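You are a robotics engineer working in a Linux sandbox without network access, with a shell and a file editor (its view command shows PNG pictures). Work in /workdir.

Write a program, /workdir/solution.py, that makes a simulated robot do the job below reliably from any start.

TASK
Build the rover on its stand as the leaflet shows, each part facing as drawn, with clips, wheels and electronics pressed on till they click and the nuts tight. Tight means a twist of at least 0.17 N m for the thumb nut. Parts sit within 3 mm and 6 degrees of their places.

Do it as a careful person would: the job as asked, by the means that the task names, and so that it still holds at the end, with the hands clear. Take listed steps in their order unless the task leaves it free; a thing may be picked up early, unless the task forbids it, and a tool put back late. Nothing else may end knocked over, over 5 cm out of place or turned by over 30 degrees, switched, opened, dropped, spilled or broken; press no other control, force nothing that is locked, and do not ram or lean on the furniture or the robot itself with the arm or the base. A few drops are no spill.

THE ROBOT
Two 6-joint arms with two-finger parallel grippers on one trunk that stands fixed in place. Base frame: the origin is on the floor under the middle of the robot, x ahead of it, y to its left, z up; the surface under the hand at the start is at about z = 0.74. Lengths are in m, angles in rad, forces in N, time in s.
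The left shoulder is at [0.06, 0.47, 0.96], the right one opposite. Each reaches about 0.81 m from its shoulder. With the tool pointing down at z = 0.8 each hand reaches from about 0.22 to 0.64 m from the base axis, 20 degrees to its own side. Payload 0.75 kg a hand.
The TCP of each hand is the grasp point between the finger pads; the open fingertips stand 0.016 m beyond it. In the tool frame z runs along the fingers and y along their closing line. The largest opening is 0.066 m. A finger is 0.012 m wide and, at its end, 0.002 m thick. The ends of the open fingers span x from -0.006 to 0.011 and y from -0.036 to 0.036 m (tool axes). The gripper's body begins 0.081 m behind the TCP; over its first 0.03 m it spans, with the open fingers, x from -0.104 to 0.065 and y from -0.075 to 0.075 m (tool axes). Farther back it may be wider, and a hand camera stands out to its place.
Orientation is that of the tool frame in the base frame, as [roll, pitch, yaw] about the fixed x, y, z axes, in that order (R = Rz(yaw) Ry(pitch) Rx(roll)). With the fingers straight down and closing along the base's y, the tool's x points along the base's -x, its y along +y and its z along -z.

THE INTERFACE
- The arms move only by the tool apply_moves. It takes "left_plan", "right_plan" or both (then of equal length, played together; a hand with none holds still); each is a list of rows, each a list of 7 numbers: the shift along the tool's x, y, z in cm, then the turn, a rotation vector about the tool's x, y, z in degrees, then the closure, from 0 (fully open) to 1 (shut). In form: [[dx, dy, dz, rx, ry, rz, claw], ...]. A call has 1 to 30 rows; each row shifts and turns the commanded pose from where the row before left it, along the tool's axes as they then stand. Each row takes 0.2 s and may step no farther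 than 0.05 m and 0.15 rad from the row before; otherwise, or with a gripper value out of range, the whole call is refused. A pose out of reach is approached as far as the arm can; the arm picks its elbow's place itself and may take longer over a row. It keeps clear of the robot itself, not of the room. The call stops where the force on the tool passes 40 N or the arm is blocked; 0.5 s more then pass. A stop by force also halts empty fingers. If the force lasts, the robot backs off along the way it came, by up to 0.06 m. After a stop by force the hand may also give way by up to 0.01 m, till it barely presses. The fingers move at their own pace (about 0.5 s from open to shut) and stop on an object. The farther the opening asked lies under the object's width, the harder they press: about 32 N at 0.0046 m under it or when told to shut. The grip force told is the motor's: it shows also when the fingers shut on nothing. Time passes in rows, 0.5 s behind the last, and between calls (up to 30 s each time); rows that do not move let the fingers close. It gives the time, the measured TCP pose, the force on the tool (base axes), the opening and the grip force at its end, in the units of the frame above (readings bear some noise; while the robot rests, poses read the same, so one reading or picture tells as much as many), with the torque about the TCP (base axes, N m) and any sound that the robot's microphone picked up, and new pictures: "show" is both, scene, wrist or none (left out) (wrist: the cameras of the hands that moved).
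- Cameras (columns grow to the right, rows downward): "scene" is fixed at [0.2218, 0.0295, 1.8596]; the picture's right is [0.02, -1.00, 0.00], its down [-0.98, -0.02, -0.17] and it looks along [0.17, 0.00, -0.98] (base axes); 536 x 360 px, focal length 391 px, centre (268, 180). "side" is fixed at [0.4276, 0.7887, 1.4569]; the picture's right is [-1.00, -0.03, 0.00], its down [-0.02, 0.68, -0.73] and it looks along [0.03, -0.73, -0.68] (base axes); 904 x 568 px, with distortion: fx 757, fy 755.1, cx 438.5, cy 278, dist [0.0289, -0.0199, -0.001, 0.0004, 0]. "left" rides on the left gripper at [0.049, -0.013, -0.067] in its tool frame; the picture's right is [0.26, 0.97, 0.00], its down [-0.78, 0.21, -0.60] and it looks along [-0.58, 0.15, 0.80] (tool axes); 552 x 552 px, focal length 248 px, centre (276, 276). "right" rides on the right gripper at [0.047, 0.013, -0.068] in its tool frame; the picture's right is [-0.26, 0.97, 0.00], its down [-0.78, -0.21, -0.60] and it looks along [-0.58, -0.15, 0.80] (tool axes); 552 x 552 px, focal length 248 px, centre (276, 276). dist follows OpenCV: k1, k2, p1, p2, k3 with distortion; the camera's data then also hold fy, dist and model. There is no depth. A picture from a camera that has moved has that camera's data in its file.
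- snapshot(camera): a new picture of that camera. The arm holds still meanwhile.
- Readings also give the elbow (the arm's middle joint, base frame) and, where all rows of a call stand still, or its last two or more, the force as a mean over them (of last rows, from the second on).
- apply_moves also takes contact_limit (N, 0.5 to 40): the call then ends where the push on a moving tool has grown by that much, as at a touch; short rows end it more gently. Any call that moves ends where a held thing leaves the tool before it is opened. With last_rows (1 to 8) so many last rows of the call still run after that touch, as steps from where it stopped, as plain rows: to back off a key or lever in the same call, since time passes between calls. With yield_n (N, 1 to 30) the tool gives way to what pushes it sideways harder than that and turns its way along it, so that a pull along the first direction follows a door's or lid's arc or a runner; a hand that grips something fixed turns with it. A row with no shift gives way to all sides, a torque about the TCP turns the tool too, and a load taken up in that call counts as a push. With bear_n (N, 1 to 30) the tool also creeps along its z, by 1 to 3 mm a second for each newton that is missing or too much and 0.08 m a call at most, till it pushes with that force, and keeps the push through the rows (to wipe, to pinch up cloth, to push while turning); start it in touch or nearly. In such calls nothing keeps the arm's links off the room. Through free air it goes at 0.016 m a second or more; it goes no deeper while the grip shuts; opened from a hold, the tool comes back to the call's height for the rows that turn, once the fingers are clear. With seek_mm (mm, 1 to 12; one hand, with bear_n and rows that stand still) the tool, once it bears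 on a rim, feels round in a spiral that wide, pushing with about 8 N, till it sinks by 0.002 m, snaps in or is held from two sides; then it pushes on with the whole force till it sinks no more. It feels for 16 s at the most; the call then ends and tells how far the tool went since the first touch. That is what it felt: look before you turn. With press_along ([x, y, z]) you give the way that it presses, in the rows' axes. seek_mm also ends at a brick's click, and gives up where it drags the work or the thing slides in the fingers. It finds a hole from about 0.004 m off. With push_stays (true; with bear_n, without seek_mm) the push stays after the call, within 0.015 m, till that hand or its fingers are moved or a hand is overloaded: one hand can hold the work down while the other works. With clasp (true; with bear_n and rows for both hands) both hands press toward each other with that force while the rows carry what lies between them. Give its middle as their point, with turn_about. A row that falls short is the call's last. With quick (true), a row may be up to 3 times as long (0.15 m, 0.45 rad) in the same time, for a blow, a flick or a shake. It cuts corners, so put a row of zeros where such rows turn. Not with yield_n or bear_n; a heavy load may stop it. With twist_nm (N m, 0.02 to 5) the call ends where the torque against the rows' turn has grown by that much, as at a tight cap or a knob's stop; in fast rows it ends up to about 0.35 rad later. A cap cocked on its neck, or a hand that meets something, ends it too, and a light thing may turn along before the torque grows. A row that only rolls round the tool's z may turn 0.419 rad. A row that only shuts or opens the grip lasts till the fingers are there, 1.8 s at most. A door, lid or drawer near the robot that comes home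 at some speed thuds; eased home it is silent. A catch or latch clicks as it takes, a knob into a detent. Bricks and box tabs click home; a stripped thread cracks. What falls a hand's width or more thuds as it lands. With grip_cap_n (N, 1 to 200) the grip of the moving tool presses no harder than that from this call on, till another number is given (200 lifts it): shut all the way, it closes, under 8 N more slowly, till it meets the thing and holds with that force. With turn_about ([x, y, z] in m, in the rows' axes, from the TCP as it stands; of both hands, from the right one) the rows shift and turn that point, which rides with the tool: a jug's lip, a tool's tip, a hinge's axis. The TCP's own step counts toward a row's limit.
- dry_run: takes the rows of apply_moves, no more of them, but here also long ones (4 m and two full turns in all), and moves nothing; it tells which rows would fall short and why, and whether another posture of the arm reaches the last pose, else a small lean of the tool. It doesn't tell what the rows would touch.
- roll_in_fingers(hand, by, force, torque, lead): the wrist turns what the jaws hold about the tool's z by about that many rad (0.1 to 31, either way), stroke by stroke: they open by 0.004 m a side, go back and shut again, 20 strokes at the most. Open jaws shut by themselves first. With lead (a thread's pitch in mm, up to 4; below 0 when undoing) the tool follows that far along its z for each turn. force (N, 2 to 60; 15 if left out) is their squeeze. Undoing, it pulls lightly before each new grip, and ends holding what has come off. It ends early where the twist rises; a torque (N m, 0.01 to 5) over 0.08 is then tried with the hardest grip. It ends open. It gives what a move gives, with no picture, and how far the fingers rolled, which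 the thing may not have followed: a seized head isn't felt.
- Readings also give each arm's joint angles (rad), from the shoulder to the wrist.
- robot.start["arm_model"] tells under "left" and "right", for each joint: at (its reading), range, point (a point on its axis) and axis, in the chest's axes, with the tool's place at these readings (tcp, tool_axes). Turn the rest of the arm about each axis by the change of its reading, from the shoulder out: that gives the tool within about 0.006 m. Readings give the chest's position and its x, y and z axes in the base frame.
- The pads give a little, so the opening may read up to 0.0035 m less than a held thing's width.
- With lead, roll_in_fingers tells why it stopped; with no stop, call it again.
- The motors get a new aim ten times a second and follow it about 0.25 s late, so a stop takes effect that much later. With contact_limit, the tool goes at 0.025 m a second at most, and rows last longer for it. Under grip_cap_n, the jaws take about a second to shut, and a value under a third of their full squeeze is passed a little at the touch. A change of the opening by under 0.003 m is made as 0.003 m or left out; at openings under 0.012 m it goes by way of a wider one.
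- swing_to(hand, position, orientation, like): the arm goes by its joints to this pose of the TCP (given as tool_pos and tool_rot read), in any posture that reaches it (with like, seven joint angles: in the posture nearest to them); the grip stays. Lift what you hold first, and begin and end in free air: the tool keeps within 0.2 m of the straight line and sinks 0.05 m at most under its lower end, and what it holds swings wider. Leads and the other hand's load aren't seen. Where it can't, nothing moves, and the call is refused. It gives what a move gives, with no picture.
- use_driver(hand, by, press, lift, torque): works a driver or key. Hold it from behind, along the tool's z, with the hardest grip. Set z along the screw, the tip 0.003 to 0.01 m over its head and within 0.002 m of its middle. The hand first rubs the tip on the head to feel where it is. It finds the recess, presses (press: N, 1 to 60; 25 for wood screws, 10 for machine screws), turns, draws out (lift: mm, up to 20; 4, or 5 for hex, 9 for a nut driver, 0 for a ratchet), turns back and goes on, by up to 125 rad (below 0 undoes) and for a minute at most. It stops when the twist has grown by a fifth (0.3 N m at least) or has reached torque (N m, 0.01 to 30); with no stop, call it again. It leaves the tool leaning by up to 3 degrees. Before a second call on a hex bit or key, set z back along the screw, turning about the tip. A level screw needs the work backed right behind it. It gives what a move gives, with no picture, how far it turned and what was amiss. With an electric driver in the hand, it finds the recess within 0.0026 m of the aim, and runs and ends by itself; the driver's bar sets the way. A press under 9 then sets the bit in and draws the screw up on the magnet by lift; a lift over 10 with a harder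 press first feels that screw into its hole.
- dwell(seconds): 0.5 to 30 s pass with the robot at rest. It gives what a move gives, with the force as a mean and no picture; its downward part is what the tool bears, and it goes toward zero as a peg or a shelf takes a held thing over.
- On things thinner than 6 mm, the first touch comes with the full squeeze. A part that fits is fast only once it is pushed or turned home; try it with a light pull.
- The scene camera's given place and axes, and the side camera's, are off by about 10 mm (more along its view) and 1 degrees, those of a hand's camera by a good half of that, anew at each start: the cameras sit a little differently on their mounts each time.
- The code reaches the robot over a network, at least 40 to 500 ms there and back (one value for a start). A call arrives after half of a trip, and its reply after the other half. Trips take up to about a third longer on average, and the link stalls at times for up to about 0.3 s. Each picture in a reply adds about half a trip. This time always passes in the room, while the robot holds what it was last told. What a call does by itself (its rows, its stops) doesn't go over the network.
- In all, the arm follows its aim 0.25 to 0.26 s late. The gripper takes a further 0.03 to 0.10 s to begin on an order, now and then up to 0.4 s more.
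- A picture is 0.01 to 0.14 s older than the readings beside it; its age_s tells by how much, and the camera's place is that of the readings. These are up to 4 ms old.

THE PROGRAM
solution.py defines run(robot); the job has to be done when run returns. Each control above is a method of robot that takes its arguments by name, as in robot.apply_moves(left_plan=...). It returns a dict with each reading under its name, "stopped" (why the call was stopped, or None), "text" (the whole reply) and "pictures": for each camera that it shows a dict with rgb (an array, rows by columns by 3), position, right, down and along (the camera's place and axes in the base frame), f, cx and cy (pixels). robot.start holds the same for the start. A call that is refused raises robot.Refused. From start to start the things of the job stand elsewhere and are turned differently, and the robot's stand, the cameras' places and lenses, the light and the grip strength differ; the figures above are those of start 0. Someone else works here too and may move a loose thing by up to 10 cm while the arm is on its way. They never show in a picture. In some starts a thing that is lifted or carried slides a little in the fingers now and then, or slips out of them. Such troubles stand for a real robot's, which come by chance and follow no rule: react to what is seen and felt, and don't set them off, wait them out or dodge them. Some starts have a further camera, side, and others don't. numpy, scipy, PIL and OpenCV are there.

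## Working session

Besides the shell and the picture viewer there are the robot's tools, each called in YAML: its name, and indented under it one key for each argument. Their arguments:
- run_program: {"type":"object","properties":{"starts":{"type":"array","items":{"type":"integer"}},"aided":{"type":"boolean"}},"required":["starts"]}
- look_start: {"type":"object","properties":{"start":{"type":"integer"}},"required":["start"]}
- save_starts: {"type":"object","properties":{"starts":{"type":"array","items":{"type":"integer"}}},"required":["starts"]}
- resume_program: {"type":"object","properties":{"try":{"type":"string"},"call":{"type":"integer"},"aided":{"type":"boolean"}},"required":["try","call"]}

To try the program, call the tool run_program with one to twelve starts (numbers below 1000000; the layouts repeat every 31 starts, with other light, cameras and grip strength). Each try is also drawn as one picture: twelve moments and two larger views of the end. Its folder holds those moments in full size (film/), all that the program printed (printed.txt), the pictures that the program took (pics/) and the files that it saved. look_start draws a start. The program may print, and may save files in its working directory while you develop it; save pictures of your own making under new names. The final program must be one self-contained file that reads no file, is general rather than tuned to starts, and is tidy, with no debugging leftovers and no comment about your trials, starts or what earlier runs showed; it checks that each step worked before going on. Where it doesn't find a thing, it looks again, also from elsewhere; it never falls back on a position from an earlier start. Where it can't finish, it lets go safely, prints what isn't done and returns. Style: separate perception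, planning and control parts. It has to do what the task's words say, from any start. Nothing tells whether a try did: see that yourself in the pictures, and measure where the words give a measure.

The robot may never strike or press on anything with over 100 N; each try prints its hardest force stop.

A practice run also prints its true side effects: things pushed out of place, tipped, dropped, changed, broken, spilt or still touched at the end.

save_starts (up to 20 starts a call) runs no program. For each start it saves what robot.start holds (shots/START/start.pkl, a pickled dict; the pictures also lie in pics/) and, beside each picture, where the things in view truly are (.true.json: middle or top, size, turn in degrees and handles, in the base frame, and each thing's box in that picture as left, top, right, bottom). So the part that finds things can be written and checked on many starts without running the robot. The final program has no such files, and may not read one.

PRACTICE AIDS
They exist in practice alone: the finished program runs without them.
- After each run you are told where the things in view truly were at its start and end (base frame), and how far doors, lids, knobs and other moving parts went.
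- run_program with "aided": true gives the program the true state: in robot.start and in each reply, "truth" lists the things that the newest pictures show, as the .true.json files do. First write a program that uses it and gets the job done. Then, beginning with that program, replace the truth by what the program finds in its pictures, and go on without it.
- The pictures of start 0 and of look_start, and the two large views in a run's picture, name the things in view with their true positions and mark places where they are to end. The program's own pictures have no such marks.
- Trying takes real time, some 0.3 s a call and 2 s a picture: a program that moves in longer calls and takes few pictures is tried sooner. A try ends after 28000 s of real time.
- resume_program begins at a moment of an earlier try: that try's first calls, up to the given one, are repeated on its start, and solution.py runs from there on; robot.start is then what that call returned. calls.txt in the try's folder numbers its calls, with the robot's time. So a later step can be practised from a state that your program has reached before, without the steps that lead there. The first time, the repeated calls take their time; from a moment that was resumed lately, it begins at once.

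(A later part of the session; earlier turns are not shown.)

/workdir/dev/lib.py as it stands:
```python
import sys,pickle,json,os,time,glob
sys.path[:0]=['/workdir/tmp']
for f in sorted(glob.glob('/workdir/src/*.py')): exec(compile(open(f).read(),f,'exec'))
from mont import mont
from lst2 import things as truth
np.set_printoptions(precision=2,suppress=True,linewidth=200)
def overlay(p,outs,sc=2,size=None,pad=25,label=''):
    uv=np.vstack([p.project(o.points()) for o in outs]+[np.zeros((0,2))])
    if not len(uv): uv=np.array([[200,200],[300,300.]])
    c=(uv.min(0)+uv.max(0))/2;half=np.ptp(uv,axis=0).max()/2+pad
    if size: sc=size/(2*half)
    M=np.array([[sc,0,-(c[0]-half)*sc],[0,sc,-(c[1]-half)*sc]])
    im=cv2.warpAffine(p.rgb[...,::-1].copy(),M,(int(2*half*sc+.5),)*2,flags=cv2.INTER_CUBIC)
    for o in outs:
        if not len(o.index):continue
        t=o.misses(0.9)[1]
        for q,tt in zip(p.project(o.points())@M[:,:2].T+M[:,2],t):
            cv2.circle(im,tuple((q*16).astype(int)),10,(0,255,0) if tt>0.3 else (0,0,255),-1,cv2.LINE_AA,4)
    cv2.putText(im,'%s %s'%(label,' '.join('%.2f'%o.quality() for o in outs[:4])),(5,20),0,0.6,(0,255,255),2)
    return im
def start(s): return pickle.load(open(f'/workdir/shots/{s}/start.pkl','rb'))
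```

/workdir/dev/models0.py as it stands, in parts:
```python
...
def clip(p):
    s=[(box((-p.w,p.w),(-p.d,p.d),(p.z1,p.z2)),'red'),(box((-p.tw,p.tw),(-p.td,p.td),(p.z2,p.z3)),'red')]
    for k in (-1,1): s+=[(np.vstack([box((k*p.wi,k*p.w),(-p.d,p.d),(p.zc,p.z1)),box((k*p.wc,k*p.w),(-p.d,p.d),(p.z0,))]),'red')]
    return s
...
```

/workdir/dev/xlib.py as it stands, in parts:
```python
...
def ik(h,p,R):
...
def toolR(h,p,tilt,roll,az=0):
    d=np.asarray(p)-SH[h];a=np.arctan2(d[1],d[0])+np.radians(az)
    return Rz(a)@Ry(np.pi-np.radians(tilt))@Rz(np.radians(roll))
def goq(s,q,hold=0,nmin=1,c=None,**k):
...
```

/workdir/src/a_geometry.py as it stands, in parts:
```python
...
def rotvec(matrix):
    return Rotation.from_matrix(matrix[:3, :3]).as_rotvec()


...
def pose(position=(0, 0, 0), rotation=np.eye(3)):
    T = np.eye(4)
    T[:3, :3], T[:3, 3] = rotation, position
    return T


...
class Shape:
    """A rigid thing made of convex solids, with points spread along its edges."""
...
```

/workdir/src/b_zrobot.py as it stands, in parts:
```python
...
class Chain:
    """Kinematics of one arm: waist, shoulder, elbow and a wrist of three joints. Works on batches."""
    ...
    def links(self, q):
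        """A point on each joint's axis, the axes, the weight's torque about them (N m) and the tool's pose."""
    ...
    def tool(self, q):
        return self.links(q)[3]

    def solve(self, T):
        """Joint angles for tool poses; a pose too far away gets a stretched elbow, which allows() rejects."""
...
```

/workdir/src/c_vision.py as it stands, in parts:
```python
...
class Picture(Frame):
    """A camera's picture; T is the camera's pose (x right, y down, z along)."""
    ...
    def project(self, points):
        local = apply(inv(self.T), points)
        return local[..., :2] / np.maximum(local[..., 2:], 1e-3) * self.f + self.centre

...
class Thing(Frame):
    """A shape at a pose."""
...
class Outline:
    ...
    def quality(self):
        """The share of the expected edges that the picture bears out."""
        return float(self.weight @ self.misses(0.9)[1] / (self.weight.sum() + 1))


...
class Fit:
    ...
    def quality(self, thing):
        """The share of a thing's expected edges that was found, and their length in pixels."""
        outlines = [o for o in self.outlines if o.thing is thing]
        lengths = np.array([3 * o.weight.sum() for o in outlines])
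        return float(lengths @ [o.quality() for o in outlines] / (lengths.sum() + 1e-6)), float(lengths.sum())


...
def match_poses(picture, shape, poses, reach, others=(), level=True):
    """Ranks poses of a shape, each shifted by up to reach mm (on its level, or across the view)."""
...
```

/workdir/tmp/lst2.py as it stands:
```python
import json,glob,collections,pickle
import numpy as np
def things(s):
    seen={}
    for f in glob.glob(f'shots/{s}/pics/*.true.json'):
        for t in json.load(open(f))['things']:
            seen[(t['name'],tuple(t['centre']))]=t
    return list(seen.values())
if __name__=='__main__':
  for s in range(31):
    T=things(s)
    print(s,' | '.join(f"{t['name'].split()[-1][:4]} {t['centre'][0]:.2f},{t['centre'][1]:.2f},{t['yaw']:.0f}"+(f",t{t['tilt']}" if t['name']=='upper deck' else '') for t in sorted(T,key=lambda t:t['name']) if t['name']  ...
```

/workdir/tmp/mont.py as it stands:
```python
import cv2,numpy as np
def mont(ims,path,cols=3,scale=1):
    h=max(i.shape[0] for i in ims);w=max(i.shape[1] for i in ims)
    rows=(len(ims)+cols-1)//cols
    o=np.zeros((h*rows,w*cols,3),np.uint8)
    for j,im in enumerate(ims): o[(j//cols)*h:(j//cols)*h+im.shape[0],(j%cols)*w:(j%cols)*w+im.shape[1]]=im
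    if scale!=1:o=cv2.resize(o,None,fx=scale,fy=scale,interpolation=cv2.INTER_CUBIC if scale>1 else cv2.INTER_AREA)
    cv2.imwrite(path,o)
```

```bash
cd /workdir; grep -n "rec" runs/009_start23/solution.py | head -20; sed -n '/^def run/,$p' runs/009_start23/solution.py | tail -32; cat > tmp/fr4.py <<'E'
exec(open('dev/lib.py').read())
np.set_printoptions(precision=1)
r=pickle.load(open('/workdir/runs/009_start23/rec.pkl','rb'))
ch=Chain((60,470,960));R=rot([0,0,r[0][0][0]])
for i,a in list(enumerate(r))[52:]:
    c,m=ch.tool(a[0]),ch.tool(a[1])
    print(i,(c[:3,3]-ch.tool(r[0][0])[:3,3])@R,(m[:3,3]-c[:3,3])@R,a[4],end=' | ' if i%3 else '\n')
E
python3 tmp/fr4.py
```

```text
3:np.set_printoptions(precision=4,suppress=True,linewidth=200)
91:    q0=ik('left',p,R);rec=[]
98:        rec.append((q,ik('left',*pose(r,'left')),qread(r,'left'),r['left_ft_force'],r['time_s']))
100:        r=robot.dwell(seconds=2);rec.append((q,ik('left',*pose(r,'left')),qread(r,'left'),r['left_ft_force'],r['time_s']))
101:    pickle.dump(rec,open('rec.pkl','wb'))
    for i in range(5):
        r=robot.dwell(seconds=2);rec.append((q,ik('left',*pose(r,'left')),qread(r,'left'),r['left_ft_force'],r['time_s']))
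    pickle.dump(rec,open('rec.pkl','wb'))
    log=[]
    # left gripper seen by right camera
    p=np.array([0.36,0.12,0.93])
    pc=np.array([0.34,-0.14,0.95]);
    def aim(t,d,dist):
        best=None
        for roll in range(0,360,15):
            pp,RR=Rr.lookpose(t,d,dist,np.radians(roll));q=ik('right',pp,RR)
            if q is None or q[4]<.3 or q[4]>2.1 or abs(q[3])>2.9 or abs(q[5])>2.9 or q[2]>3 or q[1]<-1.7:continue
            c=abs(q[3])+.3*abs(q[5])+abs(q[4]-1.3)
            if best is None or c<best[0]:best=(c,q)
        return best[1]
    L.goq(ik('left',p,toolR('left',p,0,0)))
    Rr.goq(aim(p+[0,0,0.06],[0.3,1,-0.25],0.27))
    for c in (0,1):
      for roll in range(-165,180,30 if c==0 else 110):
        L.goq(ik('left',p,toolR('left',p,0,roll)),c=c,hold=3)
        r=robot.snapshot(camera='right');log.append(('grip','right',r))
    L.goq(ik('left',p,toolR('left',p,0,0)),c=0,hold=3)
    Rr.goq(aim(p+[0,0,0.03],[0.3,1,-0.1],0.19))
    for roll in range(-165,180,30):
        L.goq(ik('left',p,toolR('left',p,0,roll)),hold=1)
        r=robot.snapshot(camera='right');log.append(('grip','right',r))
    p=[0.25,-0.45,1.0];Rr.goq(ik('right',p,toolR('right',p,0,0)))
    p=[0.35,0.45,0.95]
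    L.goq(ik('left',p,toolR('left',p,0,0)))
    for c in (0,.2,.4,.6,.8,1):
        r=L.goq(ik('left',p,toolR('left',p,0,0)),c=c,hold=4,show='wrist');log.append(('own','left',r));print(c,r['left_width'],r['left_gripper_force'])
    pickle.dump(log,open('log.pkl','wb'))
52 [ 1.  -0.9  2.8] [ -4.6   1.8 -23. ] 54.5 | 53 [ 1.5 -1.3  4.2] [ -4.3   1.3 -22.8] 55.4 | 54 [ 2.  -1.8  5.6] [ -4.5   1.  -24. ] 56.4
55 [ 2.5 -2.2  7. ] [ -4.9   1.5 -25. ] 57.3 | 56 [ 3.  -2.7  8.5] [ -4.3   1.6 -23.9] 58.2 | 57 [ 3.5 -3.1  9.9] [ -4.3   1.9 -24. ] 59.2
58 [ 4.  -3.5 11.3] [ -3.4   0.6 -22.8] 60.4 | 59 [ 4.5 -4.  12.7] [ -3.3   0.5 -23.6] 61.3 | 60 [ 5.  -4.4 14.1] [ -2.8   1.  -21.8] 62.2
61 [ 5.5 -4.9 15.6] [ -3.2   1.4 -23.1] 63.2 | 62 [ 5.9 -5.3 17. ] [ -2.9   1.3 -22.8] 64.1 | 63 [ 6.4 -5.8 18.4] [ -3.3   1.6 -22.8] 65.1
64 [ 6.9 -6.2 19.9] [ -3.5   1.7 -23.4] 66.0 | 65 [ 7.3 -6.7 21.3] [ -3.8   2.1 -23.9] 67.0 | 66 [ 7.8 -7.1 22.8] [ -4.2   1.3 -25. ] 67.9
67 [ 8.2 -7.6 24.2] [ -3.7   1.1 -24.6] 68.9 | 68 [ 8.7 -8.  25.6] [ -4.2   1.4 -25.3] 69.8 | 69 [ 9.1 -8.5 27.1] [ -2.7   1.7 -22.4] 70.8
70 [ 9.6 -8.9 28.6] [ -3.1   2.  -23.6] 71.7 | 71 [10.  -9.4 30. ] [ -3.3   2.1 -24.6] 72.7 | 72 [10.4 -9.8 31.5] [ -3.5   2.4 -25.6] 73.6
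73 [ 10.9 -10.3  32.9] [ -3.3   2.8 -23.2] 74.5 | 74 [ 11.3 -10.7  34.4] [ -2.2   2.5 -22.6] 75.5 | 75 [ 11.7 -11.2  35.9] [ -1.6   2.4 -22.3] 76.4
76 [ 11.3 -10.7  34.4] [ -0.7   1.9 -20.8] 77.4 | 77 [ 10.9 -10.3  32.9] [ -0.4   1.4 -19.1] 78.3 | 78 [10.4 -9.8 31.5] [ -1.4   1.  -20.8] 79.3
79 [10.  -9.4 30. ] [ -0.7   1.5 -19.4] 80.2 | 80 [ 9.6 -8.9 28.6] [ -1.    1.3 -18.4] 81.2 | 81 [ 9.1 -8.5 27.1] [ -2.1   0.7 -16.8] 82.2
82 [ 8.7 -8.  25.6] [ -1.9   0.1 -16.4] 83.1 | 83 [ 8.2 -7.6 24.2] [ -2.7  -0.4 -15.3] 84.0 | 84 [ 7.8 -7.1 22.8] [ -2.2  -0.8 -13.8] 85.0
85 [ 7.3 -6.7 21.3] [ -1.7  -1.3 -12.2] 85.9 | 86 [ 6.9 -6.2 19.9] [ -1.9  -1.  -10.9] 86.9 | 87 [ 6.4 -5.8 18.4] [-1.4 -1.4 -9.4] 87.8
88 [ 5.9 -5.3 17. ] [-0.9 -1.6 -8.4] 88.8 | 89 [ 5.5 -4.9 15.6] [ -1.5  -1.9 -10.6] 89.8 | 90 [ 5.  -4.4 14.1] [-2.  -1.6 -9. ] 90.8
91 [ 4.5 -4.  12.7] [-1.5 -2.3 -8.2] 91.7 | 92 [ 4.  -3.5 11.3] [-3.  -1.7 -7.9] 92.7 | 93 [ 3.5 -3.1  9.9] [-2.  -2.1 -6.5] 93.6
94 [ 3.  -2.7  8.5] [-3.1 -1.2 -7.9] 94.8 | 95 [ 2.5 -2.2  7. ] [-1.7 -1.4 -7.3] 95.7 | 96 [ 2.  -1.8  5.6] [-1.9 -1.3 -6.1] 96.7
97 [ 1.5 -1.3  4.2] [-2.5 -1.8 -6.3] 97.6 | 98 [ 1.  -0.9  2.8] [-2.  -1.1 -4.9] 98.5 | 99 [ 0.5 -0.4  1.4] [-2.  -1.6 -5.3] 99.5
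100 [0. 0. 0.] [-1.6 -1.4 -4.3] 100.4 | 101 [-0.5  0.4 -1.4] [-2.1 -1.8 -5.4] 101.4 | 102 [-1.   0.9 -2.8] [-3.1 -2.  -6. ] 102.3
103 [-1.6  1.3 -4.2] [-2.5 -1.4 -4.8] 103.3 | 104 [-2.1  1.8 -5.6] [-2.2 -0.9 -4.7] 104.2 | 105 [-2.6  2.2 -7. ] [-2.5 -1.2 -5.6] 105.2
106 [-3.2  2.6 -8.4] [-2.  -1.4 -4.6] 106.1 | 107 [-3.7  3.1 -9.7] [-2.4 -1.5 -5.7] 107.1 | 108 [ -4.3   3.5 -11.1] [-2.3 -1.7 -5.4] 108.0
109 [ -4.8   4.  -12.5] [-2.5 -0.9 -5. ] 109.0 | 110 [ -5.4   4.4 -13.9] [-2.8 -0.5 -5.7] 109.9 | 111 [ -5.9   4.8 -15.2] [-1.3 -0.8 -4.5] 110.9
112 [ -6.5   5.3 -16.6] [-1.1 -1.2 -4.3] 111.8 | 113 [ -7.1   5.7 -18. ] [-0.5 -1.2 -3.1] 112.8 | 114 [ -7.7   6.1 -19.3] [-1.  -0.9 -3.2] 113.7
115 [ -8.2   6.6 -20.7] [-0.6 -0.4 -2.8] 114.7 | 116 [ -8.8   7.  -22. ] [-2.4 -0.8 -5.2] 115.6 | 117 [ -9.4   7.4 -23.4] [-1.6 -1.3 -3.9] 116.5
118 [-10.    7.9 -24.7] [-0.9 -1.6 -4. ] 117.5 | 119 [-10.6   8.3 -26.1] [-2.7 -1.6 -6.5] 118.4 | 120 [-11.2   8.7 -27.4] [-1.  -1.8 -5.5] 119.4
121 [-11.8   9.2 -28.8] [-1.5 -1.3 -4.7] 120.3 | 122 [-12.4   9.6 -30.1] [-1.1 -1.5 -5. ] 121.3 | 123 [-13.   10.  -31.4] [-2.1 -0.7 -5.3] 122.2
124 [-13.6  10.5 -32.8] [-1.8 -0.6 -4.6] 123.2 | 125 [-14.2  10.9 -34.1] [-1.3 -0.9 -4.2] 124.1 | 126 [-13.6  10.5 -32.8] [-2.4 -0.3 -5.7] 125.1
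127 [-13.   10.  -31.4] [-2.6 -0.6 -6.8] 126.0 | 128 [-12.4   9.6 -30.1] [-2.5 -0.1 -8.4] 127.0 | 129 [-11.8   9.2 -28.8] [-3.1  0.4 -9.8] 127.9
130 [-11.2   8.7 -27.4] [ -4.3   0.7 -10.7] 128.9 | 131 [-10.6   8.3 -26.1] [ -3.7   1.2 -11.9] 129.8 | 132 [-10.    7.9 -24.7] [ -4.3   1.8 -12.7] 130.8
133 [ -9.4   7.4 -23.4] [ -4.8   2.2 -13.8] 131.7 | 134 [ -8.8   7.  -22. ] [ -4.4   2.2 -15.1] 132.6 | 135 [ -8.2   6.6 -20.7] [ -4.7   2.6 -16.2] 133.6
136 [ -7.7   6.1 -19.3] [ -5.2   2.7 -17.3] 134.5 | 137 [ -7.1   5.7 -18. ] [ -4.7   2.7 -17.7] 135.5 | 138 [ -6.5   5.3 -16.6] [ -3.7   2.5 -18. ] 136.4
139 [ -5.9   4.8 -15.2] [ -4.1   2.7 -19.1] 137.4 | 140 [ -5.4   4.4 -13.9] [ -4.8   3.1 -20.1] 138.3 | 141 [ -4.8   4.  -12.5] [ -4.1   2.4 -21.2] 139.2
142 [ -4.3   3.5 -11.1] [ -4.6   2.7 -22.3] 140.2 | 143 [-3.7  3.1 -9.7] [ -3.8   2.3 -21.4] 141.2 | 144 [-3.2  2.6 -8.4] [ -4.2   2.5 -22.4] 142.1
145 [-2.6  2.2 -7. ] [ -3.2   1.9 -20.7] 143.1 | 146 [-2.1  1.8 -5.6] [ -3.8   1.6 -21.8] 144.0 | 147 [-1.6  1.3 -4.2] [ -4.7   1.7 -22.8] 145.0
148 [-1.   0.9 -2.8] [ -4.    1.6 -22. ] 146.0 | 149 [-0.5  0.4 -1.4] [ -4.5   1.5 -21.4] 146.9 | 150 [-0.5  0.4 -1.4] [ -3.4   0.8 -20.4] 149.7
151 [-0.5  0.4 -1.4] [ -3.2   0.7 -20.1] 152.4 | 152 [-0.5  0.4 -1.4] [ -3.3   0.7 -19.7] 155.1 | 153 [-0.5  0.4 -1.4] [ -3.4   0.7 -19.2] 157.9
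154 [-0.5  0.4 -1.4] [ -3.4   0.5 -18.6] 160.6 | 
```

```bash
cd /workdir; df -h . | tail -1; cat > tmp/fr5.py <<'E'
exec(open('dev/lib.py').read())
np.set_printoptions(precision=2)
for s in (23,4):
    log=pickle.load(open(f'runs/007_start{s}/log.pkl','rb'))
    X=[];Y=[];G=[]
    for h,j,qc,r in log:
        ch=Chain((60,470 if h=='left' else -470,960))
        T=pose(np.array(r[h+'_tool_pos'])*1000,Rotation.from_euler('xyz',r[h+'_tool_rot']).as_matrix())
        q=np.array(r[h+'_joint angles'])[[0,1,3,4,5,6]]*([-1,1,1,-1,1,-1] if h=='left' else 1)
        o,a,tau,T=ch.links(q)
        J=np.c_[np.cross(a,(T[:3,3]-o)/1000),a]
        Y.append(J@np.r_[r[h+'_ft_force'],r[h+'_torque']]);X.append(q-qc);G.append(tau)
    X,Y,G=map(np.array,(X,Y,G))
    for j in range(6):
        A=np.c_[X[:,j],G[:,j],np.ones(len(X))];x=np.linalg.lstsq(A,Y[:,j],rcond=None)[0]
        print(s,j,x,'res',(A@x-Y[:,j]).std().round(3),'sd',Y[:,j].std().round(3),'max',abs(Y[:,j]).max().round(2))
print(log[75][3]['text'])
E
python3 tmp/fr5.py
```

```text
/dev/vda        252G  2.0G   80G   3% /
23 0 [19.6   0.   -0.02] res 0.276 sd 0.279 max 1.01
23 1 [55.97 -0.07 -0.27] res 0.747 sd 0.836 max 2.76
23 2 [235.96  -0.16  -0.76] res 1.453 sd 1.625 max 3.85
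23 3 [ 1.16  0.59 -0.01] res 0.109 sd 0.109 max 0.32
23 4 [124.17  -0.64   0.32] res 0.938 sd 1.045 max 2.85
23 5 [ 1.05 -1.49  0.  ] res 0.036 sd 0.036 max 0.09
4 0 [7.28 0.   0.02] res 0.266 sd 0.267 max 0.85
4 1 [66.3  -0.05 -0.59] res 0.74 sd 0.874 max 3.49
4 2 [226.27   0.05  -1.48] res 1.402 sd 1.632 max 4.07
4 3 [ 7.73 -2.59  0.  ] res 0.103 sd 0.106 max 0.33
4 4 [111.4    0.46  -0.07] res 0.946 sd 1.038 max 2.74
4 5 [ 3.03 -0.13  0.  ] res 0.037 sd 0.038 max 0.11
time_s: 76.0
left_tool_pos: [0.5574, 0.0642, 0.9086]
left_tool_rot: [-3.138, 0.585, 2.457]
left_ft_force: [-4.2, 3.0, 0.8]
left_torque: [0.1, 0.03, -0.03]
left_width: 0.0661
left_gripper_force: 0.1
left_joint angles: [0.684, 0.712, 0.0, 1.107, 0.005, 0.74, -0.005]
left_elbow: [0.2471, 0.3178, 1.1481]
right_tool_pos: [0.3037, -0.1802, 1.1]
right_tool_rot: [-3.128, -0.007, -3.138]
right_ft_force: [0.2, -0.1, 0.0]
right_torque: [0.0, -0.03, 0.07]
right_width: 0.0661
right_gripper_force: 0.0
right_joint angles: [0.873, 0.087, 0.0, 1.33, -0.002, 1.74, 0.867]
right_elbow: [0.115, -0.405, 1.254]
left joints allow a turn about the tool's z of: [2.967, -2.967]
chest position: [0.0, 0.0, 0.9599]
chest axes: [[1.0, 0.0, 0.0], [0.0, 1.0, 0.0], [0.0, 0.0, 1.0]]
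```

```bash
cd /workdir
cat > dev/x5.py <<'E'
def run(robot):
    log=[];rng=np.random.default_rng(0)
    def rec(tag,h,q,r): log.append((tag,h,np.array(q),{k:v for k,v in r.items() if k!='pictures'}))
    Rr=A(robot,'right');p=[0.25,-0.45,1.0];Rr.goq(ik('right',p,toolR('right',p,0,0)))
    h='left';H=A(robot,h)
    for p,t in [([0.42,0.2,0.88],0),([0.55,0.05,0.90],35)]:
        R=toolR(h,p,t,0)
        r=robot.swing_to(hand=h,position=p,orientation=list(Rot.from_matrix(R).as_euler('xyz')))
        H.p,H.R=np.array(p),R
        for hold in (0,3):
            for k in range(16):
                pp=np.array(p)+[0,0,0.06-0.004*k];q=ik(h,pp,R)
                rec(f'hold{hold}',h,q,H.goq(q,hold=hold))
                if k>7 and hold==0: rec('dwell',h,q,robot.dwell(seconds=0.5));rec('dwell2',h,q,robot.dwell(seconds=0.5))
    # press on the table
    p=np.array([0.36,0.55,0.80]);R=toolR(h,p,0,0);H.goq(ik(h,p+[0,0,.15],R),c=1)
    for z in list(np.arange(0.80,0.70,-0.005)):
        q=ik(h,[p[0],p[1],z],R);r=H.goq(q,hold=4);rec('press',h,q,r)
        if r['stopped'] or abs(r['left_ft_force'][2])>28: break
    print(r['text'])
    H.goq(ik(h,p+[0,0,.15],R),c=0)
    pickle.dump(log,open('log.pkl','wb'))
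E
cat dev/xlib.py dev/x5.py > solution.py; python3 - <<'E'
import sys;sys.path.insert(0,'tmp')
from lst2 import things
for s in (23,4,9,0,5,6): print(s,[(t['name'][-6:],t['centre'][:2]) for t in things(s) if t['centre'][1]>0.38])
E
```

```text
23 []
4 []
9 [('attery', [0.489, 0.439])]
0 [(' wheel', [0.33, 0.387])]
5 []
6 [('spacer', [0.282, 0.513])]
```

run_program:
  starts: [23]

```text
start 23: the program ran to its end; ended at 151 s after 112 calls; force stops 0; side effects: none; picture: runs/011_start23/film.png
truly, at the start (base frame, m): rover chassis middle [0.357, 0.157, 0.784], turned -92.0 degrees; upper deck middle [0.465, -0.215, 0.767], turned 112.0 degrees; rover battery middle [0.28, -0.018, 0.75], turned 21.0 degrees; rover motor middle [0.238, 0.063, 0.751], turned 23.0 degrees; rover motor middle [0.25, -0.149, 0.751], turned 148.0 degrees; tall spacer middle [0.612, 0.25, 0.761], turned -140.0 degrees; tall spacer middle [0.487, 0.151, 0.761], turned -4.0 degrees; tall spacer middle [0.547, 0.078, 0.761], turned 103.0 degrees; tall spacer middle [0.33, 0.336, 0.761], turned 149.0 degrees; rover wheel middle [0.258, 0.294, 0.776], turned -171.0 degrees; motor clip middle [0.335, 0.048, 0.748], turned -112.0 degrees; rover wheel middle [0.267, -0.266, 0.776], turned 30.0 degrees; motor clip middle [0.235, -0.394, 0.748], turned 174.0 degrees; thumb nut middle [0.568, -0.437, 0.746], turned -140.0 degrees; thumb nut middle [0.614, -0.351, 0.746], turned 77.0 degrees; thumb nut middle [0.457, -0.41, 0.746], turned 39.0 degrees
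truly, at the end (base frame, m): rover chassis middle [0.357, 0.157, 0.784], turned -92.0 degrees; upper deck middle [0.465, -0.215, 0.767], turned 112.0 degrees; rover battery middle [0.28, -0.018, 0.75], turned 21.0 degrees; rover motor middle [0.238, 0.063, 0.751], turned 23.0 degrees; rover motor middle [0.25, -0.149, 0.751], turned 148.0 degrees; tall spacer middle [0.612, 0.25, 0.761], turned -140.0 degrees; tall spacer middle [0.487, 0.151, 0.761], turned -4.0 degrees; tall spacer middle [0.547, 0.078, 0.761], turned 103.0 degrees; tall spacer middle [0.33, 0.336, 0.761], turned 149.0 degrees; rover wheel middle [0.258, 0.294, 0.776], turned -171.0 degrees; motor clip middle [0.335, 0.048, 0.748], turned -112.0 degrees; rover wheel middle [0.267, -0.266, 0.776], turned 30.0 degrees; motor clip middle [0.235, -0.394, 0.748], turned 174.0 degrees; thumb nut middle [0.568, -0.437, 0.746], turned -140.0 degrees; thumb nut middle [0.614, -0.351, 0.746], turned 77.0 degrees; thumb nut middle [0.457, -0.41, 0.746], turned 39.0 degrees
time_s: 149.0
left_tool_pos: [0.3595, 0.5489, 0.7553]
left_tool_rot: [-3.141, -0.007, -2.882]
left_ft_force: [-8.4, -1.7, 34.4]
left_mean force: [-8.92, -2.17, 32.72]
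left_torque: [-0.16, 0.6, 0.05]
left_width: 0.0
left_gripper_force: 23.3
left_joint angles: [-0.257, 0.375, 0.0, 2.258, -0.002, 0.517, 0.005]
left_elbow: [0.2201, 0.5119, 1.217]
right_tool_pos: [0.249, -0.4486, 0.9994]
right_tool_rot: [3.128, 0.002, -3.039]
right_ft_force: [-0.6, -0.3, -0.9]
right_mean force: [0.03, 0.19, -0.32]
right_torque: [-0.02, 0.01, -0.02]
right_width: 0.066
right_gripper_force: 0.0
right_joint angles: [0.099, -0.55, 0.0, 2.281, 0.014, 1.412, -0.007]
right_elbow: [-0.0459, -0.48, 1.2469]
left joints allow a turn about the tool's z of: [2.967, -2.967]
chest position: [-0.0005, -0.0005, 0.96]
chest axes: [[1.0, 0.0, 0.0006], [0.0, 1.0, 0.0006], [-0.0006, -0.0006, 1.0]]
```

```bash
cd /workdir; cat > tmp/fr6.py <<'E'
exec(open('dev/lib.py').read())
np.set_printoptions(precision=1)
log=pickle.load(open('runs/011_start23/log.pkl','rb'));ch=Chain((60,470,960))
line=''
for i,(tag,h,qc,r) in enumerate(log):
    T=pose(np.array(r[h+'_tool_pos'])*1000,Rotation.from_euler('xyz',r[h+'_tool_rot']).as_matrix());C=ch.tool(qc);R=rot([0,0,qc[0]])
    e=(T[:3,3]-C[:3,3])@R
    if tag=='press':
        q=ch.solve(T);o,a,tau,_=ch.links(q);J=np.c_[np.cross(a,(T[:3,3]-o)/1000),a]
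        print(C[2,3].round(),e,((q-qc)*1000),np.array(r['left_mean force'])@R,J@np.r_[r[h+'_mean force'],r[h+'_torque']])
    elif tag=='hold0' : print(line);line=f'{tag} {e}'
    elif tag=='hold3':
        line+=f' | h3 {e}'
        if len(line)>90: print(line);line=''
    else: line+=f' {e}'
E
python3 tmp/fr6.py
```

```text
hold0 [ -4.8  -0.4 -18.2]
hold0 [ -3.8  -0.3 -13.7]
hold0 [ -1.9  -0.3 -10.4]
hold0 [-1.5 -0.5 -7.7]
hold0 [-1.8 -0.6 -5.8]
hold0 [-1.4 -0.4 -4. ]
hold0 [-1.3 -0.5 -2.2]
hold0 [-1.  -0.5 -1.9]
hold0 [-0.5 -0.3 -2.6] [-0.8 -0.3 -2.9] [-0.8 -0.4 -3.1]
hold0 [-0.9 -0.3 -1.4] [-0.9 -0.3 -2.6] [-1.1 -0.3 -2.9]
hold0 [-1.1 -0.4 -2.3] [-1.1 -0.3 -2.7] [-1.4 -0.  -3. ]
hold0 [-1.4 -0.  -2.3] [-1.5 -0.  -2.6] [-1.5 -0.1 -3. ]
hold0 [-1.4 -0.1 -2.3] [-1.6 -0.1 -2.6] [-1.6 -0.1 -3.1]
hold0 [-0.5 -0.  -2.5] [-0.6  0.  -2.8] [-0.8 -0.1 -3.2]
hold0 [-0.9 -0.1 -2.6] [-1.1 -0.1 -2.9] [-1.4 -0.  -3.2]
hold0 [-0.7 -0.  -2.5] [-0.9 -0.  -2.8] [-0.8  0.  -3. ] | h3 [ -4.7  -0.3 -18.5] | h3 [ -3.7  -0.  -14. ]
 | h3 [-1.6  0.  -9.9] | h3 [-0.9 -0.1 -7.7] | h3 [-1.5 -0.  -5.9] | h3 [-1.  -0.  -4.1] | h3 [-1.6  0.1 -2.7]
 | h3 [-1.4  0.1 -2.6] | h3 [-1.6 -0.1 -2.3] | h3 [-1.6  0.2 -2.6] | h3 [-1.4 -0.  -2.1] | h3 [-0.8 -0.1 -2.7]
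 | h3 [-1.6  0.1 -2.3] | h3 [-1.3  0.  -3.5] | h3 [-1.7 -0.2 -2.8] | h3 [-1.6 -0.1 -2.3]
hold0 [ -3.3  -0.5 -32.5]
hold0 [ -2.4  -0.4 -27.1]
hold0 [ -1.   -0.2 -22.5]
hold0 [ -1.5  -0.2 -21.7]
hold0 [ -1.3  -0.3 -18.8]
hold0 [ -2.4  -0.5 -18.8]
hold0 [ -1.8  -0.4 -16.1]
hold0 [ -2.1  -0.3 -14.6]
hold0 [ -2.2  -0.3 -12.6] [ -2.4  -0.3 -12.9] [ -2.4  -0.4 -13.1]
hold0 [-1.7 -0.2 -9.8] [ -1.8  -0.1 -10.1] [ -1.9  -0.1 -10.3]
hold0 [-1.6 -0.2 -7.6] [-1.8 -0.2 -8.1] [-1.9 -0.2 -8.6]
hold0 [-1.2 -0.3 -5.6] [-1.4 -0.2 -6.1] [-1.9 -0.3 -7. ]
hold0 [-1.2 -0.3 -5.9] [-1.4 -0.2 -6.4] [-1.5 -0.2 -6.8]
hold0 [-2.  -0.1 -5.7] [-2.2 -0.  -6.2] [-2.   0.2 -7.1]
hold0 [-1.6 -0.  -5.9] [-1.8 -0.1 -6.4] [-2.  -0.1 -6.7]
hold0 [-1.2 -0.1 -6. ] [-1.4 -0.1 -6.5] [-1.7 -0.  -6.8] | h3 [ -4.8  -0.1 -31.3] | h3 [ -3.7  -0.  -25.9]
 | h3 [ -2.3  -0.  -20.9] | h3 [ -2.6   0.1 -19.4] | h3 [ -1.6  -0.1 -15.9] | h3 [ -1.8   0.1 -13.4]
 | h3 [ -1.1   0.  -10.8] | h3 [ -2.4   0.2 -11.2] | h3 [-1.5  0.2 -7. ] | h3 [-1.8  0.3 -7.8]
 | h3 [-1.4  0.1 -6.4] | h3 [-1.6  0.2 -6.8] | h3 [-1.3  0.  -6.6] | h3 [-1.7 -0.  -7.5] | h3 [-1.2  0.  -6.6]
800.0 [-1.  -1.9 -0.9] [-5.7  3.5 -1.  -1.   4.5 -3.9] [ 1.8 -0.3  3.7] [-0.1 -1.2 -1.2 -0.1 -0.1 -0. ]
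795.0 [-0.6 -1.9 -1.5] [-5.7  6.2 -2.4 -1.   3.2 -3.9] [ 1.5 -0.5  3.7] [-0.1 -1.2 -1.1 -0.1 -0.1 -0.1]
790.0 [-0.6 -1.8 -1.2] [-5.4  5.4 -2.7 -1.1  4.3 -3.6] [ 1.9 -0.4  3.8] [-0.1 -1.3 -1.3 -0.1 -0.1 -0.1]
785.0 [-0.4 -1.8 -1.4] [-5.3  6.5 -3.6 -1.1  4.1 -3.4] [ 1.6 -0.5  3.9] [-0.1 -1.3 -1.2 -0.1 -0.1 -0. ]
780.0 [-0.2 -1.7 -1.2] [-5.1  6.1 -4.2 -1.1  5.1 -3.1] [ 1.9 -0.2  4.1] [ 0.  -1.4 -1.3 -0.1 -0.2 -0.1]
775.0 [-0.6 -1.6 -1. ] [-4.7  5.5 -4.3 -1.1  7.8 -2.8] [ 1.4 -0.6  3.8] [-0.1 -1.2 -1.  -0.1 -0.1 -0.1]
770.0 [-0.4 -1.5 -1.1] [-4.6  5.4 -3.7 -1.2  5.3 -2.6] [ 1.7 -0.1  4. ] [ 0.  -1.4 -1.2 -0.1 -0.1 -0.1]
765.0 [-0.7 -1.7 -1.3] [-5.   6.3 -4.3 -1.2  7.  -3. ] [ 1.6 -0.6  3.6] [-0.1 -1.2 -1.1 -0.1 -0.1 -0.1]
760.0 [-0.9 -1.6 -1.5] [-4.9  6.6 -3.7 -1.2  6.1 -2.8] [ 0.3 -0.5  3.6] [-0.1 -0.9 -0.4 -0.1  0.2 -0. ]
755.0 [-1.  -1.1  0.5] [-3.1 -0.2 -3.  -1.2 12.2 -1. ] [-3.  -0.3 15. ] [-0.  -3.7 -0.4 -0.1  1.  -0.1]
750.0 [-0.8 -0.9  5.3] [ -2.6 -16.1  -2.   -1.2  25.1  -0.5] [-9.2  0.2 32.7] [ 0.1 -7.6  0.1 -0.   2.5 -0.1]
```

```bash
cd /workdir; rm -f tmp/a.png; python3 - <<'E'
import sys;sys.path.insert(0,'tmp')
from mont import mont;import cv2
mont([cv2.imread(f'shots/{s}/pics/000_{h}.png') for s,h in ((5,'left'),(5,'right'),(12,'left'))],'tmp/a.png',3)
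E
```

```text
(no output)
```

View /workdir/tmp/a.png

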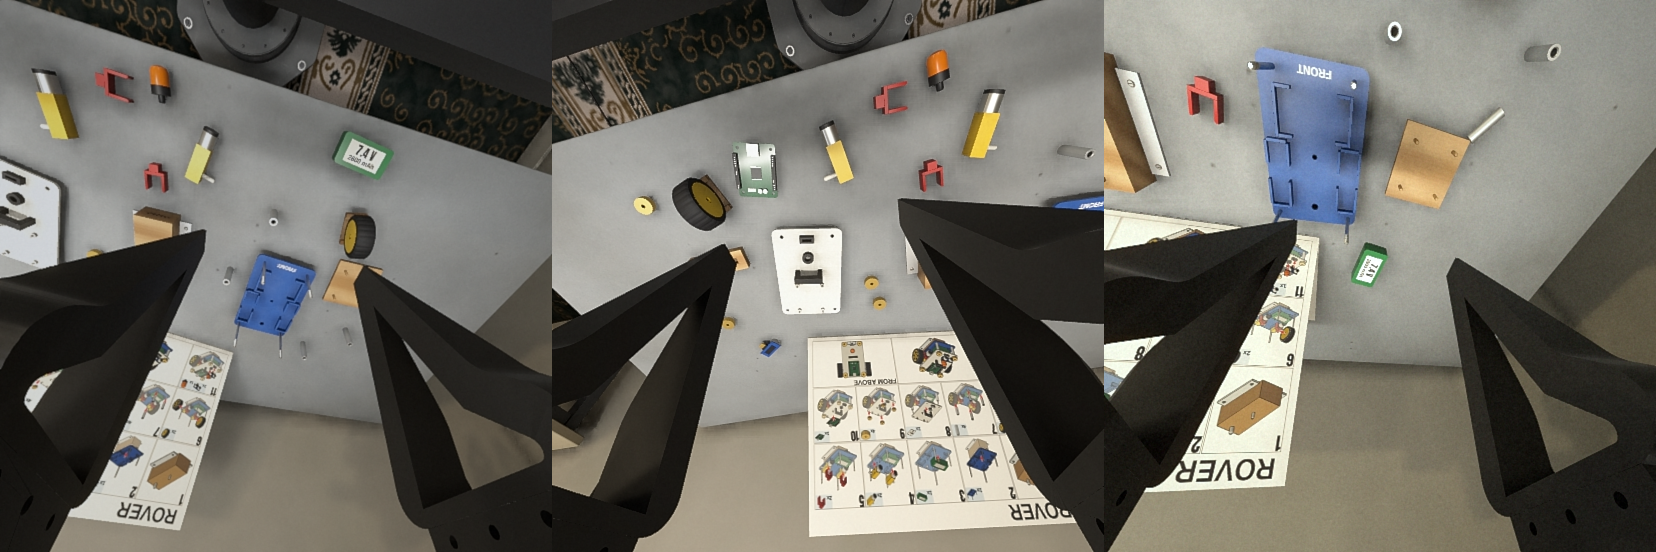

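```bash
cd /workdir; rm -f tmp/a.png; python3 - <<'E'
import sys;sys.path.insert(0,'tmp')
from mont import mont;import cv2
mont([cv2.resize(cv2.imread(f'shots/{s}/pics/000_scene.png'),(402,270),interpolation=cv2.INTER_AREA) for s in range(1,21)],'tmp/a.png',4)
E
grep -n "def " dev/shapefit.py
```

```text
13:def pic(i):
15:def overlay(p,outs,sc=2,size=None,pad=25):
29:def coarse(p,th,rng=36,yaws=(0,),scales=(0,)):
50:def build(name,par): return getattr(models0,name)(NS(**par))
51:def shapefit(name,par,T,pics,fixed=(),reaches=(4,3,2,2,2),prior=3.0,spacing=1.5,camsig=(15,5*DEG),extra=()):
81:def campose(p,th,reach=8,sig=(15,5*DEG)):
84:def save(name,par,T,pics):
88:def fk(h,q):
92:def toolT(r,h): return pose(np.array(r[h+'_tool_pos'])*1000,Rotation.from_euler('xyz',r[h+'_tool_rot']).as_matrix())
93:def qread(r,h):
96:def calcam(x,i):
101:def calfit(groups,objsig=(1,1,2,.3,.3,.5)):
102:    def res(x):
```

View /workdir/tmp/a.png

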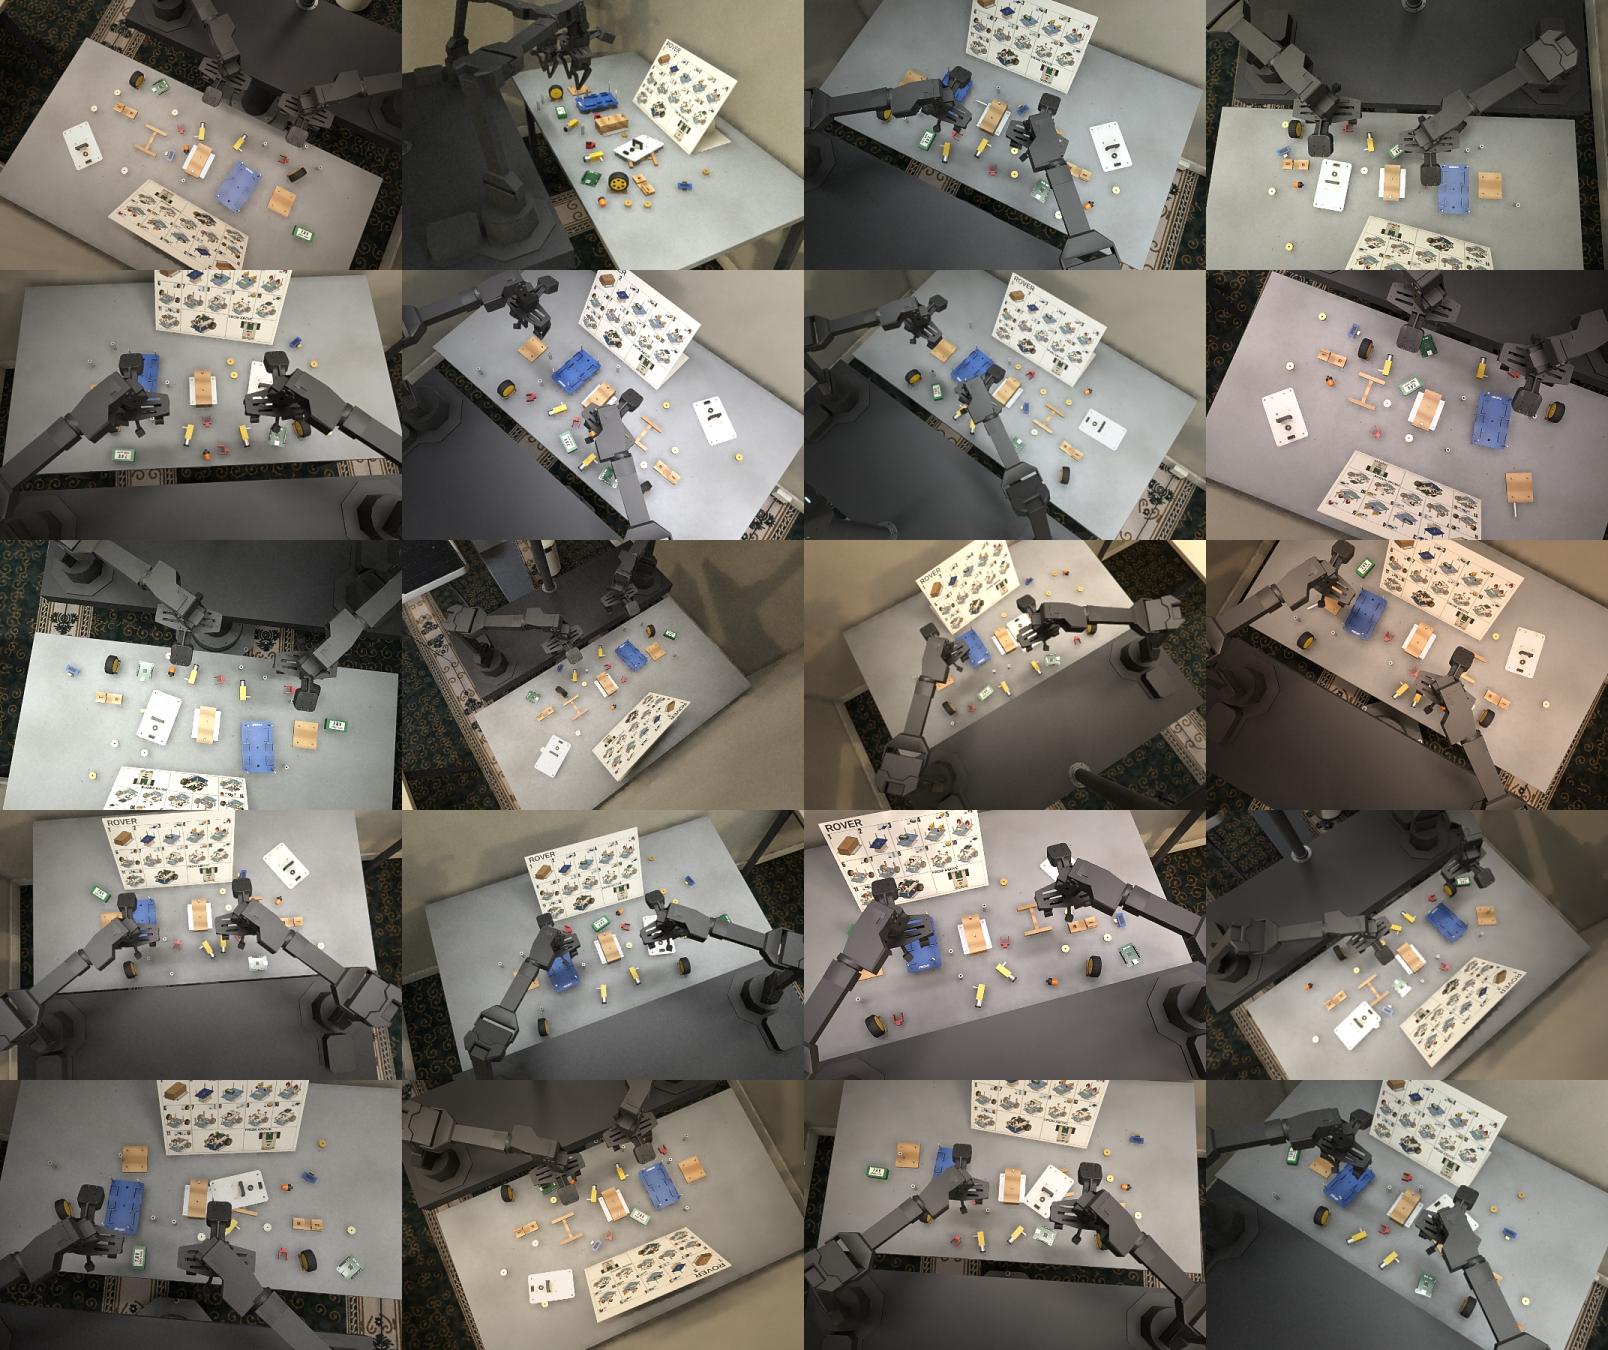

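```bash
cd /workdir; cat > tmp/l1.py <<'E'
exec(open('dev/lib.py').read())
def leaf(w,h,lean): return Shape([(box((0,1.5),(-w/2,w/2),(0,h))@rot([0,lean*DEG,0]).T,'white')],8)
ims=[]
for s in (2,6,7,10,11,13,14,16,18,20):
    st=start(s);p=Picture(st['pictures']['scene']);best=None
    sh=leaf(420,300,28)
    for x in (600,700,800):
      for y in (-120,0,120):
        r=match_poses(p,sh,[pose([x,y,740],rot([0,0,a*DEG])) for a in range(-30,31,3)],70)
        if r and (best is None or r[0][0]>best[0]):best=r[0]
    res=[]
    for w in (380,400,420,440):
      for h in (260,280,300,320):
        th=Thing(leaf(w,h,28),best[1]);F=Fit([(p,th)],[Tie(th,(30,30,5),(1*DEG,10*DEG,.1))]).run(10,300)
        res.append((F.quality(th)[0],w,h,th.T,F))
    q,w,h,T,F=max(res,key=lambda r:r[0]);print(s,'%.2f %.2f'%(best[0],q),w,h,T[:3,3].round(),rotvec(T)/DEG,[round(r[0],2) for r in res])
    ims.append(overlay(p,F.outlines,size=300,label=s))
mont(ims,'tmp/a.png',5)
E
rm -f tmp/a.png; time python3 tmp/l1.py
```

```text
2 0.98 0.96 420 300 [ 744. -138.  754.] [ 0.38  1.66 -0.91] [0.64, 0.65, 0.9, 0.81, 0.7, 0.7, 0.94, 0.82, 0.72, 0.85, 0.96, 0.81, 0.72, 0.87, 0.94, 0.81]
6 0.72 0.89 420 300 [677. 191. 728.] [ 0.14  1.76 -3.75] [0.51, 0.76, 0.77, 0.77, 0.59, 0.77, 0.87, 0.82, 0.59, 0.81, 0.89, 0.76, 0.43, 0.77, 0.8, 0.74]
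7 1.00 0.90 420 300 [681.  29. 756.] [0.62 1.96 0.6 ] [0.27, 0.56, 0.77, 0.79, 0.44, 0.73, 0.77, 0.78, 0.59, 0.76, 0.9, 0.86, 0.46, 0.77, 0.88, 0.76]
10 0.95 0.93 420 300 [ 638. -100.  746.] [-0.46  2.52  9.34] [0.47, 0.48, 0.83, 0.83, 0.47, 0.41, 0.84, 0.84, 0.6, 0.47, 0.93, 0.92, 0.45, 0.88, 0.81, 0.79]
11 1.00 0.96 420 300 [632. -71. 749.] [-0.37  2.07  7.52] [0.4, 0.83, 0.84, 0.84, 0.53, 0.81, 0.84, 0.85, 0.63, 0.82, 0.96, 0.93, 0.65, 0.86, 0.93, 0.84]
13 0.96 0.95 420 300 [553.   6. 752.] [-0.71  3.    0.41] [0.48, 0.22, 0.59, 0.79, 0.47, 0.45, 0.79, 0.79, 0.61, 0.41, 0.95, 0.89, 0.4, 0.32, 0.91, 0.89]
14 0.94 0.94 420 300 [620. -58. 746.] [ 0.02  2.17 -2.52] [0.36, 0.7, 0.73, 0.82, 0.47, 0.76, 0.84, 0.81, 0.44, 0.84, 0.94, 0.89, 0.52, 0.85, 0.89, 0.76]
16 0.94 0.93 420 300 [618. 113. 724.] [-0.45  2.19  3.67] [0.33, 0.75, 0.82, 0.8, 0.54, 0.84, 0.91, 0.84, 0.43, 0.9, 0.93, 0.78, 0.32, 0.79, 0.77, 0.72]
18 0.79 0.94 420 300 [602.  77. 749.] [ 0.86  3.28 -1.26] [0.24, 0.72, 0.84, 0.83, 0.35, 0.84, 0.84, 0.85, 0.56, 0.87, 0.94, 0.92, 0.42, 0.86, 0.89, 0.78]
20 0.89 0.85 420 300 [598. 128. 763.] [ 1.13  3.18 -0.31] [0.5, 0.52, 0.75, 0.76, 0.47, 0.48, 0.74, 0.76, 0.6, 0.53, 0.85, 0.81, 0.62, 0.52, 0.84, 0.81]
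real	0m10.728s
user	0m10.474s
sys	0m0.452s
```

View /workdir/tmp/a.png

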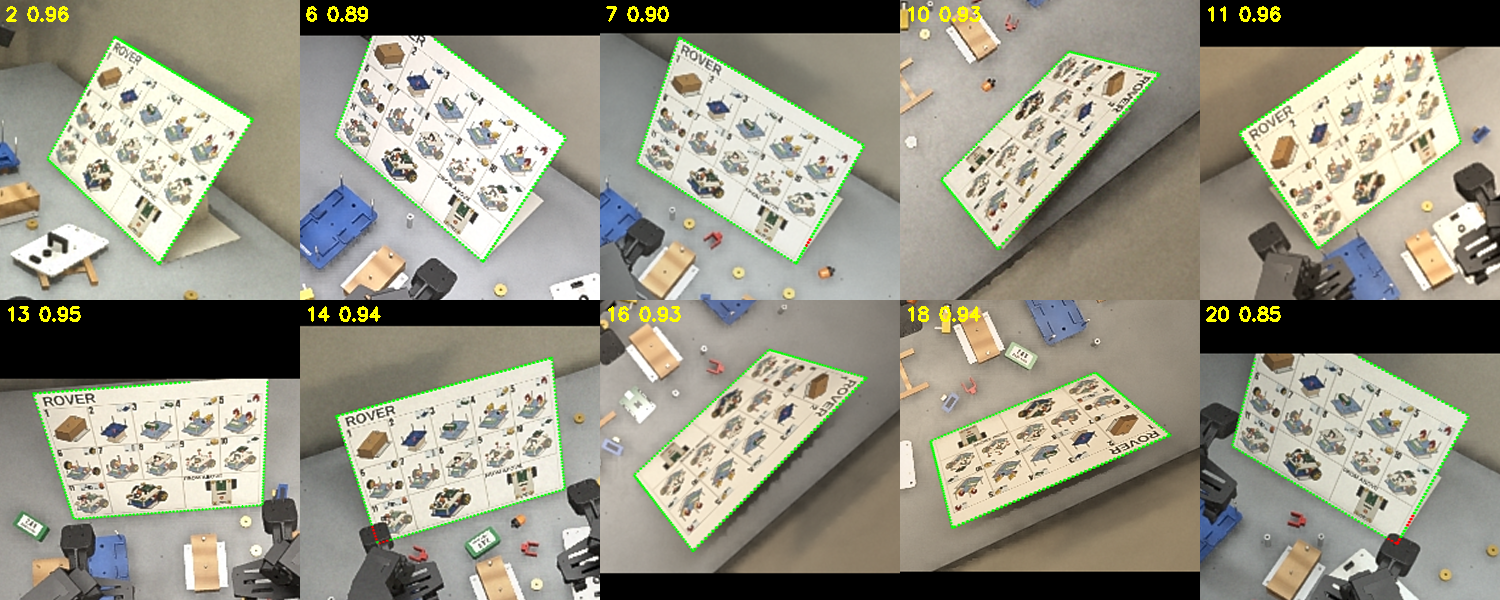

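```bash
cd /workdir; cat > tmp/l2.py <<'E'
exec(open('dev/lib.py').read())
ims=[]
for s,c in ((2,'scene'),(0,'side'),(18,'scene'),(11,'scene')):
    p=Picture(start(s)['pictures'][c]);im=np.clip(255*(p.rgb[...,::-1]/255.)**.55,0,255).astype('u1').copy()
    for (x,z,col) in ((170,833,(0,255,0)),(170,793,(0,255,255)),(190,740,(0,0,255))):
        for y in range(-700,701,25): cv2.circle(im,tuple(p.project(np.array([x,y,z])).astype(int)),1,col,-1)
    ims.append(cv2.resize(im,(804,540)))
mont(ims,'tmp/a.png',2)
E
rm -f tmp/a.png; python3 tmp/l2.py
```

```text
(no output)
```

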